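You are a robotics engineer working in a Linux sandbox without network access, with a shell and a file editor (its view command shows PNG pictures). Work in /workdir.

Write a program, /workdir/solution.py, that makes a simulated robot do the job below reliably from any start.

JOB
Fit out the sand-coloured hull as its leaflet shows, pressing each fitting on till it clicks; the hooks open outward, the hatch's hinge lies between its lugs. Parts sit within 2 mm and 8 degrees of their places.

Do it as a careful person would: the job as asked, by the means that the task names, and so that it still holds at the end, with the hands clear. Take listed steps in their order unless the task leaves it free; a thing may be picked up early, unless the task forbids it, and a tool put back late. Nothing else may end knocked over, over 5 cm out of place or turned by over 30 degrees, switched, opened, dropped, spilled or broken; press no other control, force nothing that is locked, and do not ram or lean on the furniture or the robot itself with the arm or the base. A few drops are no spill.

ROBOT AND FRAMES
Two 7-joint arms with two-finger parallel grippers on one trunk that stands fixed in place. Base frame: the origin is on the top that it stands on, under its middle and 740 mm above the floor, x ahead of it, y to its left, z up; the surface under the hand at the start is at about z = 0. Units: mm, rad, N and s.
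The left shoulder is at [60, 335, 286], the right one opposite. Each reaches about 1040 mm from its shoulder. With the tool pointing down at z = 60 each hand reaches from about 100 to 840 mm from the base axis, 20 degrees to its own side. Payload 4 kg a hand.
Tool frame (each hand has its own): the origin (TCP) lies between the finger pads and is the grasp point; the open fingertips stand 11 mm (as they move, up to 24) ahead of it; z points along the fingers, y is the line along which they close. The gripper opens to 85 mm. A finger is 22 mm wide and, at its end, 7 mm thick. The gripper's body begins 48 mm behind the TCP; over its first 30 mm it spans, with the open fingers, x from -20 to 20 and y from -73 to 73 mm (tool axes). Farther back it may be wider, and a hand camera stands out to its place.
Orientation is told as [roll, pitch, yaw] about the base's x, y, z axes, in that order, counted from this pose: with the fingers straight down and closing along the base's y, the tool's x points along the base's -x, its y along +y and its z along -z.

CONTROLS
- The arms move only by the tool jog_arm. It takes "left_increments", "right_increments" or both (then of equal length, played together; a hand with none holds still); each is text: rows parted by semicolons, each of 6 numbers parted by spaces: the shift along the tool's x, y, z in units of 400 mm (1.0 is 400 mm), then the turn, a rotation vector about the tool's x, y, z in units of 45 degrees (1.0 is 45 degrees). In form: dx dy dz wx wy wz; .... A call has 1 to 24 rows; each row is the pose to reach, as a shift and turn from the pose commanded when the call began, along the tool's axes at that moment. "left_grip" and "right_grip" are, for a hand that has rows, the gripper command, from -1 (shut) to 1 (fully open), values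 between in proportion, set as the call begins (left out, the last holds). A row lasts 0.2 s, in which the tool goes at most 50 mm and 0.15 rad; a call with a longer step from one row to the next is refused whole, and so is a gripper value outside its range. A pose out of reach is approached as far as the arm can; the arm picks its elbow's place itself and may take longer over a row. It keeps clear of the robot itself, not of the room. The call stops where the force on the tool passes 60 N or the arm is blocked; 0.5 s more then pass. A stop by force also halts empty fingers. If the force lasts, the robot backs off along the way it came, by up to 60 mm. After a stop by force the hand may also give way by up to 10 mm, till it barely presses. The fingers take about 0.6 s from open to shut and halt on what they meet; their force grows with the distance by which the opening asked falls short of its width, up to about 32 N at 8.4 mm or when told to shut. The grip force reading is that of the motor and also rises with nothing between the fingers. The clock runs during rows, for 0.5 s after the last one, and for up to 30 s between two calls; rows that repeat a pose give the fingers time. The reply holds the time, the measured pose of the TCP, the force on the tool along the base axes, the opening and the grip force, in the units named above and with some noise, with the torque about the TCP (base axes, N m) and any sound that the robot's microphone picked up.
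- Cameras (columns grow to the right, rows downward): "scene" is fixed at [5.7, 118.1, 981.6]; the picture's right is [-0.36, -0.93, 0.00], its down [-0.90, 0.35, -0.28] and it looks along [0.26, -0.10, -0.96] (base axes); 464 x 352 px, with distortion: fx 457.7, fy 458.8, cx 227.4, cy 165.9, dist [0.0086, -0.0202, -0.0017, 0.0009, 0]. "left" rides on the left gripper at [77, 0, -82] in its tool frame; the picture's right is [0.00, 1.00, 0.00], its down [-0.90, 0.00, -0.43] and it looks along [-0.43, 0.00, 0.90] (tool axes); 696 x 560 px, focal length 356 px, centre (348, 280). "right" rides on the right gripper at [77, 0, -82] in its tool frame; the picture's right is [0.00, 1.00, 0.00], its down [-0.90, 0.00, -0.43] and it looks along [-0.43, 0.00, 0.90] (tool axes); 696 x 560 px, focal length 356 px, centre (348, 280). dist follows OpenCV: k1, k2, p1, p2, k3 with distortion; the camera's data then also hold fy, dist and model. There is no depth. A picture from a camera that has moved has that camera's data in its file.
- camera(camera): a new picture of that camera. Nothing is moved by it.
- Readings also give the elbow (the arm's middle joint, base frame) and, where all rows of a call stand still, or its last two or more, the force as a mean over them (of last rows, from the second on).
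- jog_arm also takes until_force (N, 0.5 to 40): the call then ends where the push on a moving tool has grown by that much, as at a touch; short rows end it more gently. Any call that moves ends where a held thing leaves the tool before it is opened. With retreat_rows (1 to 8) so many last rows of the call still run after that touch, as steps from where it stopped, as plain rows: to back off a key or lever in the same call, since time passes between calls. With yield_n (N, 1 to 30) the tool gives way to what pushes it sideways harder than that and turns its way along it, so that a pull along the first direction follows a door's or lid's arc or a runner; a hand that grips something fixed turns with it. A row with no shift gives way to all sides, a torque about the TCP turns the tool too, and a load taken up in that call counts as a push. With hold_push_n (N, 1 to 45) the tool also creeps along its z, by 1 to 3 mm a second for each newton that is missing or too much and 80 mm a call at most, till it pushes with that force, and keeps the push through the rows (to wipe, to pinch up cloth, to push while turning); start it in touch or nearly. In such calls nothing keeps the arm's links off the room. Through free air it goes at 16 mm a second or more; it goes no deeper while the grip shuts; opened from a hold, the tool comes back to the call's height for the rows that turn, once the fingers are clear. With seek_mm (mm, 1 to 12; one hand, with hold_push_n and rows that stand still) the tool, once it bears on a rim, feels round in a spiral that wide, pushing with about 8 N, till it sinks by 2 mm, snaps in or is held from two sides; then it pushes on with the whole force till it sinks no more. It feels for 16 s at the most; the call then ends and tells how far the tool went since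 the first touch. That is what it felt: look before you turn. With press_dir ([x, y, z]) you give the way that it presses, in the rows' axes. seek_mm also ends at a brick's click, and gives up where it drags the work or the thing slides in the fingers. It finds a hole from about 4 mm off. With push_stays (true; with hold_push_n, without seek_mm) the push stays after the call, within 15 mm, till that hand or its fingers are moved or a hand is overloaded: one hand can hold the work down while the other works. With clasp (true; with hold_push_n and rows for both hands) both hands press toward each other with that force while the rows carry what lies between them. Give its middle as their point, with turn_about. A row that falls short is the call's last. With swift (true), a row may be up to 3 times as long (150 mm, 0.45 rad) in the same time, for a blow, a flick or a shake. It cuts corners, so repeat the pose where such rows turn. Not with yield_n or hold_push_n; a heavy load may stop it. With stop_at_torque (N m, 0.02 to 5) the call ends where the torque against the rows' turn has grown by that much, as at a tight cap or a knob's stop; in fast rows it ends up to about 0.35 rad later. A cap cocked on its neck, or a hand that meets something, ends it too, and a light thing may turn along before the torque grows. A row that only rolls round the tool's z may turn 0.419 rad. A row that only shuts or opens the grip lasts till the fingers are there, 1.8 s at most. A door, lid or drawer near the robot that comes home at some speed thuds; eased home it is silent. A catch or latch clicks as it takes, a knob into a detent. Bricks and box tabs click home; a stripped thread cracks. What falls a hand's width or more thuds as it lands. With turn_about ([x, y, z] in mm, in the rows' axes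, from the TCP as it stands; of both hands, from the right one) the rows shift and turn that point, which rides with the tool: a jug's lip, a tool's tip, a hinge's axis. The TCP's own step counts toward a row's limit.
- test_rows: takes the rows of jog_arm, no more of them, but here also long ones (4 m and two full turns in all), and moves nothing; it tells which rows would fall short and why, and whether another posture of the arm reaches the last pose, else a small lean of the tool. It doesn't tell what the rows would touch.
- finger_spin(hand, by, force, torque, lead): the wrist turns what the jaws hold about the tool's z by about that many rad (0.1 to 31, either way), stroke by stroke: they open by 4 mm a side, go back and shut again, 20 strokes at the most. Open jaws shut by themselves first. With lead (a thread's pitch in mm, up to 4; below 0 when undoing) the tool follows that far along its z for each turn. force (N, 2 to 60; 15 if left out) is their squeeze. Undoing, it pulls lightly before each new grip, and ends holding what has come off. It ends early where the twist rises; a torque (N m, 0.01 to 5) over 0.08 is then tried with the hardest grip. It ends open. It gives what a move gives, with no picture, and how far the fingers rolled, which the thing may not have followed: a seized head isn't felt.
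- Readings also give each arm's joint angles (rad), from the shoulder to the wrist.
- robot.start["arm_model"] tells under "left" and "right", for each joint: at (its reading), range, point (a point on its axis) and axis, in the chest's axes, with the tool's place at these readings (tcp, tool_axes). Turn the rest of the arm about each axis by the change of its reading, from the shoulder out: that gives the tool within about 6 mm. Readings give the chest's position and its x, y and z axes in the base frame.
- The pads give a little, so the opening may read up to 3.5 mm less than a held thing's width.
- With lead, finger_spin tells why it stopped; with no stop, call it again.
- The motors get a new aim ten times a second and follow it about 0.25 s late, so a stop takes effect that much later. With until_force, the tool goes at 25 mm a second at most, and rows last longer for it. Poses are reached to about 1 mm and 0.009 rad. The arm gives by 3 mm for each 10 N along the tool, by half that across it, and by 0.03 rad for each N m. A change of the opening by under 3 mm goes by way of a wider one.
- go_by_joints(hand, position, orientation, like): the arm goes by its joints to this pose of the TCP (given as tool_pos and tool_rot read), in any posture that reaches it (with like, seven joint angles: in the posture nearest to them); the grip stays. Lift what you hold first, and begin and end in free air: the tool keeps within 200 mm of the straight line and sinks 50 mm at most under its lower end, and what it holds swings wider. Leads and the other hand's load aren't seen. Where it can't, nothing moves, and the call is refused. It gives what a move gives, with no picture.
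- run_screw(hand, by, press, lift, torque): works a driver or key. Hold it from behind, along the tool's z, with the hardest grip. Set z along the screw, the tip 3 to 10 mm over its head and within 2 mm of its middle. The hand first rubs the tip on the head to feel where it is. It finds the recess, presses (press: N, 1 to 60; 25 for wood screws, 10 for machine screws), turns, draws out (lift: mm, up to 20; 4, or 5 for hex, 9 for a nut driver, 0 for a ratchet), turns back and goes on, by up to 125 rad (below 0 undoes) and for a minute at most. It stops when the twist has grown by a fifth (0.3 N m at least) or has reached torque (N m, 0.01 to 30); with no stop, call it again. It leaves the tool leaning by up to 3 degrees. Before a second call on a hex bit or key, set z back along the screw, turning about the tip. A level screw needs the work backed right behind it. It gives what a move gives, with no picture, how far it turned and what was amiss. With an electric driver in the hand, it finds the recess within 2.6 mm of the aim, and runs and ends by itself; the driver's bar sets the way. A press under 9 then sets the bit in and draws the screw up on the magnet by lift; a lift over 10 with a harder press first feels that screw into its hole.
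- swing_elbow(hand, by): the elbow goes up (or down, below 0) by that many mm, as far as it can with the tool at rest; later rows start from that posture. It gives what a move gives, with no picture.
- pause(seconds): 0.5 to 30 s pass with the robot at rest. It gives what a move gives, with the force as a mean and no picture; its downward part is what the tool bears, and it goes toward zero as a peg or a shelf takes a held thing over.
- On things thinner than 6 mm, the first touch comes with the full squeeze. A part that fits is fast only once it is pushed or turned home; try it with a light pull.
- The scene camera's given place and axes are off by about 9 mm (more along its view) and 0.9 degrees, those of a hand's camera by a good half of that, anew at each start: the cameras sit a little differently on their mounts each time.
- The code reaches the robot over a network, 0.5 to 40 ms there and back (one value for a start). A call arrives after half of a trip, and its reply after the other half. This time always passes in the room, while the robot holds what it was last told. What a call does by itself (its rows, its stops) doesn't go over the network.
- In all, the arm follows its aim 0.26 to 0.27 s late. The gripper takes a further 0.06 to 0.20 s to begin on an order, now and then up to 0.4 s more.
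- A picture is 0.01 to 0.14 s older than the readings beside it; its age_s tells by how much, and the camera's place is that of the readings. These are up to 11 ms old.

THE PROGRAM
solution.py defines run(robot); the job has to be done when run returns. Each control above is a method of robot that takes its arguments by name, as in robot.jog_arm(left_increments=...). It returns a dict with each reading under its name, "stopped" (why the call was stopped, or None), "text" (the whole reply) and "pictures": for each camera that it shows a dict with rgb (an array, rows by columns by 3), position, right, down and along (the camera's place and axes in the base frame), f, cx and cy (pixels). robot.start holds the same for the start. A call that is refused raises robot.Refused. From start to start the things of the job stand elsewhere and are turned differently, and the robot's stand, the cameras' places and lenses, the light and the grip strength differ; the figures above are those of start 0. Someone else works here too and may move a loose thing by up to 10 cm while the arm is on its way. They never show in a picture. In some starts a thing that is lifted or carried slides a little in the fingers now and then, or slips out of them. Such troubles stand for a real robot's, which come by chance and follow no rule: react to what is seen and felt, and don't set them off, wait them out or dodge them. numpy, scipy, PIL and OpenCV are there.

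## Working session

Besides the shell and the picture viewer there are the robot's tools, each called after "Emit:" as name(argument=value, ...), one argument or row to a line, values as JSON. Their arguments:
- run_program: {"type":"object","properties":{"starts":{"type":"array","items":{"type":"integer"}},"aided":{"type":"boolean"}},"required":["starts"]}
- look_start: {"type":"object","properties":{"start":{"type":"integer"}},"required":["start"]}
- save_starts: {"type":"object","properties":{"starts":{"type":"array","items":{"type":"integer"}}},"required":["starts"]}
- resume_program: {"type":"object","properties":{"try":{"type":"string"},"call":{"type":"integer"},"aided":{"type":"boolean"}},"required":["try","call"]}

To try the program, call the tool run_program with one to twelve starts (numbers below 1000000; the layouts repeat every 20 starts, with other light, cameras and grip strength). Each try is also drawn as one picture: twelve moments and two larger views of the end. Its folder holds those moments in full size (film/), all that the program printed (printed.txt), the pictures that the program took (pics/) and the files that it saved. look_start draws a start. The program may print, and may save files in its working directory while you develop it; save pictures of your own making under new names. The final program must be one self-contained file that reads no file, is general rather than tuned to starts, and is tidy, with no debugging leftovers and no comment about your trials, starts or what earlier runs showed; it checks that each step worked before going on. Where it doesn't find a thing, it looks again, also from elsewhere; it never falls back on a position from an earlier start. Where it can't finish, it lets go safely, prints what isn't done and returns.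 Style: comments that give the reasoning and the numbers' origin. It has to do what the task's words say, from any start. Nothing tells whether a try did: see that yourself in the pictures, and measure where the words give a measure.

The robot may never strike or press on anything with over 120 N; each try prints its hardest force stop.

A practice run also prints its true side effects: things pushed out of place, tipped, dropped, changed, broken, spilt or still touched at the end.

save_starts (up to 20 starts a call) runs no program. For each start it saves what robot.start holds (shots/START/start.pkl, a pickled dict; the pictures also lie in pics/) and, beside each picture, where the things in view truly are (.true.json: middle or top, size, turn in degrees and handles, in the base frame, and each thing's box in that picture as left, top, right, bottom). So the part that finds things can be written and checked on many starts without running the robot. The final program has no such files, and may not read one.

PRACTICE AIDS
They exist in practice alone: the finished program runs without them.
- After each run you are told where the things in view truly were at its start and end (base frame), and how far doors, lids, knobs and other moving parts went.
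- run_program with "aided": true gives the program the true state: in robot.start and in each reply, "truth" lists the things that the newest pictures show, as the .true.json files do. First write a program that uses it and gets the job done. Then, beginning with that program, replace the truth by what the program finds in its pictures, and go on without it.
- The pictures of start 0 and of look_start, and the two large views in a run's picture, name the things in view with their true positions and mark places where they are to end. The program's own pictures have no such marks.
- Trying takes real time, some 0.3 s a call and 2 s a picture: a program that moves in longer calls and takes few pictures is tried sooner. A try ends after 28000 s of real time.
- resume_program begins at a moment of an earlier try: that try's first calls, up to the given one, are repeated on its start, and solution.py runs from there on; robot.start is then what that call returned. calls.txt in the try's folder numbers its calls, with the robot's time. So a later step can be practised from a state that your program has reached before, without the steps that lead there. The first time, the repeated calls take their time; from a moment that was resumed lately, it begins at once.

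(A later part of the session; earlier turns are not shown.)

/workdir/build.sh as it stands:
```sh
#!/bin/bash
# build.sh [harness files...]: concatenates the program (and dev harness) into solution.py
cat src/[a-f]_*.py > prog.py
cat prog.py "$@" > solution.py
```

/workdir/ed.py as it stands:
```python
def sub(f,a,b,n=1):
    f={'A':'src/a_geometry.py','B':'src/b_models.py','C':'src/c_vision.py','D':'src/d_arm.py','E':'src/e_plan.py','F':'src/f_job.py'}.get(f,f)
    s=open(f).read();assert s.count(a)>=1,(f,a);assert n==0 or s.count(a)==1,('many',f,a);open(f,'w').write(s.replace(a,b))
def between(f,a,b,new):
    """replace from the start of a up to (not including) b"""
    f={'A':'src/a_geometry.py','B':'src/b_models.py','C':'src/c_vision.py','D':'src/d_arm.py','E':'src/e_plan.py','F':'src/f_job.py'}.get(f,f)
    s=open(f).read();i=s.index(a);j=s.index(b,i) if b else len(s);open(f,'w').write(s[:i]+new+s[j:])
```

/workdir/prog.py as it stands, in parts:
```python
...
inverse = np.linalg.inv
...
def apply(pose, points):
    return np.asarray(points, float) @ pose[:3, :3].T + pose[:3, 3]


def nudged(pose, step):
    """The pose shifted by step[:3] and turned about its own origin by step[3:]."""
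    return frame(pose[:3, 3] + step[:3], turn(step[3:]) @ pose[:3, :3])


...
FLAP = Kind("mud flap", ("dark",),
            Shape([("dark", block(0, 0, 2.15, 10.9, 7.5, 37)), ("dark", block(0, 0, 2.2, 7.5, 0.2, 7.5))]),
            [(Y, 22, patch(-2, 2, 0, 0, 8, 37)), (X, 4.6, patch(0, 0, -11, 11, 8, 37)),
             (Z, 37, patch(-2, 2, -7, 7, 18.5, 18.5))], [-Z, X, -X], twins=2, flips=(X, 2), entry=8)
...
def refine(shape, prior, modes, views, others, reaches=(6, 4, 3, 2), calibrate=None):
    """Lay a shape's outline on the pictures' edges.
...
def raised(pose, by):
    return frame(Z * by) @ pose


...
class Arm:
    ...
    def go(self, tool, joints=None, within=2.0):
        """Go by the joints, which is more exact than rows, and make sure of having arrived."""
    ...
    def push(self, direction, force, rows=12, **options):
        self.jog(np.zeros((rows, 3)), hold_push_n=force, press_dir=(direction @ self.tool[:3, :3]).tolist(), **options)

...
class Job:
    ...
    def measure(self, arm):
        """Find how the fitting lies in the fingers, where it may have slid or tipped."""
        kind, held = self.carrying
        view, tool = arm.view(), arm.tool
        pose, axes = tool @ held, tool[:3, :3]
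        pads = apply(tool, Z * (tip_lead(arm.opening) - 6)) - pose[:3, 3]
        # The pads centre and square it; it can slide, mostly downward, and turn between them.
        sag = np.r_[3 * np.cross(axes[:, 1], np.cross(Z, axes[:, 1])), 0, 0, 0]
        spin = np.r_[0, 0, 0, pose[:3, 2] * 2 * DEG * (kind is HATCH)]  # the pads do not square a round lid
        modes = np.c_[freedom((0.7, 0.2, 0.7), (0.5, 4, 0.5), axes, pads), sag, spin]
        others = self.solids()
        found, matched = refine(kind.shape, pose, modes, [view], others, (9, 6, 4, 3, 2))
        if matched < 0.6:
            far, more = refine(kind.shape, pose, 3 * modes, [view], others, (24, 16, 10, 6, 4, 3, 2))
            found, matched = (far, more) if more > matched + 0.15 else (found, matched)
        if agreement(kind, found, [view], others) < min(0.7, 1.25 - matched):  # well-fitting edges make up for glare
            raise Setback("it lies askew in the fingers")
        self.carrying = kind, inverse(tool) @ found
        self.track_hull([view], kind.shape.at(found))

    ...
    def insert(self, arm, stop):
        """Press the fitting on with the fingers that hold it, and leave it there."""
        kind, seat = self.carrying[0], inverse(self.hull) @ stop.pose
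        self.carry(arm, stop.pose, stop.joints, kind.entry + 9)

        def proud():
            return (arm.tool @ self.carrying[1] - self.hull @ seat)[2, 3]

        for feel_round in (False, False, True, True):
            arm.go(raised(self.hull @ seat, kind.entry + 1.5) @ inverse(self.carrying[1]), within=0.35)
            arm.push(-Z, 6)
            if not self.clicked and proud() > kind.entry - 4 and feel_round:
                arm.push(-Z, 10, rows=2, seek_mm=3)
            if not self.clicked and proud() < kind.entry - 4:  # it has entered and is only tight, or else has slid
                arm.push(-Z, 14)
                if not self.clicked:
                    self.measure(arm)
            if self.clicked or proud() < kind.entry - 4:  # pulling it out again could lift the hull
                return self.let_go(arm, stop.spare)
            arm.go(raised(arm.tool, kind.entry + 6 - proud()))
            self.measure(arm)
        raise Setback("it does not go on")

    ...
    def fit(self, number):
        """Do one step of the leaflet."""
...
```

```bash
cd /workdir; python - <<'E'
from ed import *
sub('F','''        if matched < 0.6:
            far, more = refine(kind.shape, pose, 3 * modes, [view], others, (24, 16, 10, 6, 4, 3, 2))
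''','''        if matched < 0.6:  # search more widely, and from 6, 12 and 18 mm down: a long slide can pass for a tilt
            fits = [refine(kind.shape, pose, 3 * modes, [view], others, (24, 16, 10, 6, 4, 3, 2))]
            fits += [refine(kind.shape, nudged(pose, -k * sag), modes, [view], others, (9, 6, 4, 3, 2))
                     for k in (2, 4, 6)]
            far, more = max(fits, key=lambda fit: fit[1])
''')
sub('F','''            arm.go(raised(self.hull @ seat, kind.entry + 1.5) @ inverse(self.carrying[1]), within=0.35)
            arm.push(-Z, 6)
''','''            if not self.clicked:  # else it hung so low in the fingers that it is home already
                arm.go(raised(self.hull @ seat, kind.entry + 1.5) @ inverse(self.carrying[1]), within=0.35)
                arm.push(-Z, 6)
''')
E
./build.sh; cmp solution.py prog.py; awk 'length>120' solution.py; diff sol_v2.py solution.py | grep -c '^[<>]'
cat >> m4.py <<'E'
class A:
    tool=v.tool; opening=22.2
    def view(s): return v
j.carrying=(FLAP,held); j.measure(A()); print('measure ->',apply(inverse(j.hull),(v.tool@j.carrying[1])[:3,3]))
E
python m4.py | tail -1; md5sum solution.py
```

```text
12
measure -> [ 51.9  151.08  16.44]
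e4b86086c434e479accde8dc3dc39a74  solution.py
```

Emit:
run_program(
  starts=[3010,3021,3054,3076,3083,3107],
  aided=false,
)

```text
start 3010: the program ran to its end; ended at 1285 s after 656 calls; force stops 0; side effects: none; picture: runs/037_start3010/film.png
truly, at the start (base frame, mm): large mud flap middle [260.0, 514.0, 27.0], turned -86.0 degrees; large mud flap middle [263.0, 478.0, 27.0], turned -86.0 degrees; large mud flap middle [266.0, 442.0, 27.0], turned -86.0 degrees; large mud flap middle [268.0, 406.0, 27.0], turned -86.0 degrees; large tow hook middle [271.0, 367.0, 26.0], turned -86.0 degrees; large tow hook middle [298.0, 215.0, 19.0], turned -162.0 degrees; large spare wheel middle [242.0, 576.0, 7.0], turned 29.0 degrees; large armour plate middle [51.0, 128.0, 5.0], turned -156.0 degrees; large hatch cover middle [242.0, 204.0, 6.0], turned 155.0 degrees; large stowage box middle [149.0, 175.0, 11.0], turned 173.0 degrees; road wheel middle [409.0, -68.0, 10.0], turned -90.0 degrees; road wheel middle [337.0, -68.0, 10.0], turned -90.0 degrees; toothed drive wheel middle [481.0, -68.0, 10.0], turned -90.0 degrees; road wheel middle [265.0, -68.0, 10.0], turned -90.0 degrees; road wheel middle [409.0, -140.0, 10.0], turned -90.0 degrees; fittings rack middle [267.0, 424.0, 8.0], turned -86.0 degrees
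truly, at the end (base frame, mm): large mud flap middle [363.0, 417.0, 35.0], turned -91.0 degrees; large mud flap middle [467.0, 417.0, 35.0], turned -90.0 degrees; large mud flap middle [363.0, 103.0, 35.0], turned -91.0 degrees; large mud flap middle [467.0, 103.0, 35.0], turned -89.0 degrees; large tow hook middle [399.0, 101.0, 43.0], turned -90.0 degrees; large tow hook middle [431.0, 101.0, 43.0], turned -90.0 degrees; large spare wheel middle [415.0, 140.0, 59.0], turned -16.0 degrees; large armour plate middle [415.0, 240.0, 57.0], turned 90.0 degrees; large hatch cover middle [415.0, 327.0, 58.0], turned -90.0 degrees; large stowage box middle [415.0, 422.0, 41.0], turned -90.0 degrees
Note: spare wheel: it slipped out of the fingers
Note: stowage box: it slipped out of the fingers
All ten fittings have clicked on and sit in their places.

start 3021: the program ran to its end; ended at 922 s after 511 calls; force stops 0; side effects: none; picture: runs/037_start3021/film.png
truly, at the start (base frame, mm): large mud flap middle [297.0, 349.0, 27.0], turned -91.0 degrees; large mud flap middle [296.0, 313.0, 27.0], turned -91.0 degrees; large mud flap middle [295.0, 277.0, 27.0], turned -91.0 degrees; large mud flap middle [295.0, 241.0, 27.0], turned -91.0 degrees; large tow hook middle [294.0, 202.0, 26.0], turned -91.0 degrees; large tow hook middle [302.0, 99.0, 19.0], turned 76.0 degrees; large spare wheel middle [233.0, 100.0, 7.0], turned -26.0 degrees; large armour plate middle [242.0, -69.0, 5.0], turned 102.0 degrees; large hatch cover middle [210.0, 219.0, 6.0], turned 172.0 degrees; large stowage box middle [272.0, 19.0, 11.0], turned 97.0 degrees; large sand-coloured hull middle [415.0, 115.0, 36.0], turned -90.0 degrees; leaflet middle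 [608.0, 89.0, 133.0], turned -92.0 degrees; fittings rack middle [295.0, 259.0, 8.0], turned -91.0 degrees; road wheel middle [337.0, -218.0, 10.0], turned -90.0 degrees; road wheel middle [409.0, -218.0, 10.0], turned -90.0 degrees; road wheel middle [265.0, -218.0, 10.0], turned -90.0 degrees
truly, at the end (base frame, mm): large mud flap middle [364.0, 267.0, 35.0], turned -91.0 degrees; large mud flap middle [468.0, 267.0, 35.0], turned -90.0 degrees; large mud flap middle [363.0, -47.0, 35.0], turned -90.0 degrees; large mud flap middle [467.0, -47.0, 35.0], turned -90.0 degrees; large tow hook middle [399.0, -48.0, 43.0], turned -90.0 degrees; large tow hook middle [431.0, -48.0, 43.0], turned -90.0 degrees; large spare wheel middle [415.0, -10.0, 59.0], turned -54.0 degrees; large armour plate middle [415.0, 90.0, 57.0], turned 90.0 degrees; large hatch cover middle [416.0, 177.0, 58.0], turned -90.0 degrees; large stowage box middle [416.0, 272.0, 41.0], turned 90.0 degrees
Note: stowage box: it slipped out of the fingers
All ten fittings have clicked on and sit in their places.

start 3054: the program ran to its end; ended at 922 s after 509 calls; force stops 0; side effects: none; picture: runs/037_start3054/film.png
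truly, at the start (base frame, mm): large mud flap middle [292.0, 277.0, 27.0], turned -103.0 degrees; large mud flap middle [284.0, 242.0, 27.0], turned -103.0 degrees; large mud flap middle [276.0, 207.0, 27.0], turned -103.0 degrees; large mud flap middle [267.0, 172.0, 27.0], turned -103.0 degrees; large tow hook middle [258.0, 133.0, 26.0], turned -103.0 degrees; large tow hook middle [250.0, 98.0, 26.0], turned -103.0 degrees; large spare wheel middle [212.0, -70.0, 7.0], turned 33.0 degrees; large armour plate middle [115.0, 30.0, 5.0], turned -6.0 degrees; large hatch cover middle [129.0, 169.0, 6.0], turned 125.0 degrees; large stowage box middle [213.0, -179.0, 11.0], turned 24.0 degrees; large sand-coloured hull middle [415.0, 65.0, 36.0], turned -90.0 degrees; leaflet middle [613.0, 92.0, 133.0], turned -91.0 degrees; fittings rack middle [271.0, 189.0, 8.0], turned -103.0 degrees
truly, at the end (base frame, mm): large mud flap middle [363.0, 216.0, 35.0], turned -90.0 degrees; large mud flap middle [467.0, 217.0, 35.0], turned -91.0 degrees; large mud flap middle [363.0, -98.0, 35.0], turned -90.0 degrees; large mud flap middle [467.0, -97.0, 35.0], turned -90.0 degrees; large tow hook middle [399.0, -99.0, 43.0], turned -90.0 degrees; large tow hook middle [431.0, -99.0, 43.0], turned -90.0 degrees; large spare wheel middle [415.0, -61.0, 59.0], turned 52.0 degrees; large armour plate middle [415.0, 39.0, 57.0], turned 90.0 degrees; large hatch cover middle [415.0, 126.0, 58.0], turned -90.0 degrees; large stowage box middle [415.0, 221.0, 41.0], turned 90.0 degrees
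Note: heard: pop
Note: heard: pop
All ten fittings have clicked on and sit in their places.

start 3076: the program ran to its end; ended at 952 s after 510 calls; force stops 0; side effects: none; picture: runs/037_start3076/film.png
truly, at the start (base frame, mm): large mud flap middle [177.0, 219.0, 27.0], turned -105.0 degrees; large mud flap middle [168.0, 184.0, 27.0], turned -105.0 degrees; large mud flap middle [158.0, 150.0, 27.0], turned -105.0 degrees; large mud flap middle [149.0, 115.0, 27.0], turned -105.0 degrees; large tow hook middle [183.0, -11.0, 19.0], turned -106.0 degrees; large tow hook middle [129.0, 42.0, 26.0], turned -105.0 degrees; large spare wheel middle [342.0, 326.0, 7.0], turned 17.0 degrees; large armour plate middle [199.0, -167.0, 5.0], turned -62.0 degrees; large hatch cover middle [114.0, -30.0, 6.0], turned 0.0 degrees; large stowage box middle [308.0, -185.0, 11.0], turned 27.0 degrees; leaflet middle [514.0, 14.0, 133.0], turned -88.0 degrees; large sand-coloured hull middle [315.0, 65.0, 36.0], turned -90.0 degrees; fittings rack middle [154.0, 132.0, 8.0], turned -105.0 degrees; toothed drive wheel middle [381.0, -268.0, 10.0], turned -90.0 degrees; road wheel middle [309.0, -268.0, 10.0], turned -90.0 degrees; road wheel middle [237.0, -268.0, 10.0], turned -90.0 degrees
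truly, at the end (base frame, mm): large mud flap middle [366.0, 217.0, 35.0], turned -90.0 degrees; large mud flap middle [262.0, 216.0, 35.0], turned -90.0 degrees; large mud flap middle [264.0, -98.0, 35.0], turned -91.0 degrees; large mud flap middle [368.0, -97.0, 35.0], turned -89.0 degrees; large tow hook middle [332.0, -99.0, 43.0], turned -89.0 degrees; large tow hook middle [300.0, -99.0, 43.0], turned -90.0 degrees; large spare wheel middle [316.0, -60.0, 59.0], turned 10.0 degrees; large armour plate middle [315.0, 40.0, 57.0], turned -90.0 degrees; large hatch cover middle [315.0, 127.0, 58.0], turned -90.0 degrees; large stowage box middle [314.0, 222.0, 41.0], turned 90.0 degrees
All ten fittings have clicked on and sit in their places.

start 3083: the program ran to its end; ended at 1026 s after 551 calls; force stops 0; side effects: none; picture: runs/037_start3083/film.png
truly, at the start (base frame, mm): large mud flap middle [272.0, 302.0, 27.0], turned -92.0 degrees; large mud flap middle [271.0, 266.0, 27.0], turned -92.0 degrees; large mud flap middle [270.0, 230.0, 27.0], turned -92.0 degrees; large mud flap middle [269.0, 194.0, 27.0], turned -92.0 degrees; large tow hook middle [285.0, 143.0, 24.0], turned 144.0 degrees; large tow hook middle [218.0, 16.0, 19.0], turned 51.0 degrees; large spare wheel middle [295.0, 50.0, 7.0], turned -10.0 degrees; large armour plate middle [177.0, -172.0, 5.0], turned 57.0 degrees; large hatch cover middle [390.0, -196.0, 6.0], turned 86.0 degrees; large stowage box middle [142.0, 112.0, 11.0], turned -92.0 degrees; large sand-coloured hull middle [415.0, 65.0, 36.0], turned -90.0 degrees; leaflet middle [635.0, -2.0, 133.0], turned -88.0 degrees; fittings rack middle [269.0, 212.0, 8.0], turned -92.0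 degrees; road wheel middle [409.0, -268.0, 10.0], turned -90.0 degrees; road wheel middle [337.0, -268.0, 10.0], turned -90.0 degrees; toothed drive wheel middle [481.0, -268.0, 10.0], turned -90.0 degrees
truly, at the end (base frame, mm): large mud flap middle [364.0, 218.0, 35.0], turned -89.0 degrees; large mud flap middle [468.0, 217.0, 35.0], turned -90.0 degrees; large mud flap middle [363.0, -96.0, 35.0], turned -91.0 degrees; large mud flap middle [467.0, -97.0, 35.0], turned -91.0 degrees; large tow hook middle [399.0, -98.0, 43.0], turned -90.0 degrees; large tow hook middle [431.0, -98.0, 43.0], turned -90.0 degrees; large spare wheel middle [415.0, -60.0, 59.0], turned -71.0 degrees; large armour plate middle [415.0, 40.0, 57.0], turned 90.0 degrees; large hatch cover middle [416.0, 127.0, 58.0], turned -90.0 degrees; large stowage box middle [416.0, 222.0, 41.0], turned -90.0 degrees
Note: hatch cover: it slipped out of the fingers
Note: heard: pop
All ten fittings have clicked on and sit in their places.

start 3107: the program ran to its end; ended at 1047 s after 573 calls; force stops 0; side effects: none; picture: runs/037_start3107/film.png
truly, at the start (base frame, mm): large mud flap middle [254.0, 307.0, 27.0], turned -94.0 degrees; large mud flap middle [251.0, 271.0, 27.0], turned -94.0 degrees; large mud flap middle [248.0, 235.0, 27.0], turned -94.0 degrees; large mud flap middle [246.0, 199.0, 27.0], turned -94.0 degrees; large tow hook middle [242.0, 160.0, 26.0], turned -94.0 degrees; large tow hook middle [240.0, 124.0, 26.0], turned -94.0 degrees; large spare wheel middle [317.0, 178.0, 7.0], turned 73.0 degrees; large armour plate middle [164.0, -179.0, 5.0], turned -48.0 degrees; large hatch cover middle [205.0, 18.0, 6.0], turned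 22.0 degrees; large stowage box middle [363.0, -176.0, 11.0], turned 72.0 degrees; large sand-coloured hull middle [415.0, 65.0, 36.0], turned -90.0 degrees; fittings rack middle [247.0, 217.0, 8.0], turned -94.0 degrees; leaflet middle [621.0, 132.0, 133.0], turned -87.0 degrees; road wheel middle [409.0, -268.0, 10.0], turned -90.0 degrees; road wheel middle [337.0, -268.0, 10.0], turned -90.0 degrees; toothed drive wheel middle [481.0, -268.0, 10.0], turned -90.0 degrees
truly, at the end (base frame, mm): large mud flap middle [364.0, 217.0, 35.0], turned -90.0 degrees; large mud flap middle [468.0, 217.0, 35.0], turned -90.0 degrees; large mud flap middle [364.0, -97.0, 35.0], turned 89.0 degrees; large mud flap middle [468.0, -97.0, 35.0], turned 90.0 degrees; large tow hook middle [400.0, -98.0, 43.0], turned -90.0 degrees; large tow hook middle [432.0, -98.0, 43.0], turned -90.0 degrees; large spare wheel middle [416.0, -60.0, 59.0], turned 10.0 degrees; large armour plate middle [416.0, 40.0, 57.0], turned -90.0 degrees; large hatch cover middle [416.0, 127.0, 58.0], turned -90.0 degrees; large stowage box middle [416.0, 222.0, 41.0], turned 90.0 degrees
Note: armour plate: it slipped out of the fingers
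Note: heard: pop
All ten fittings have clicked on and sit in their places.
```

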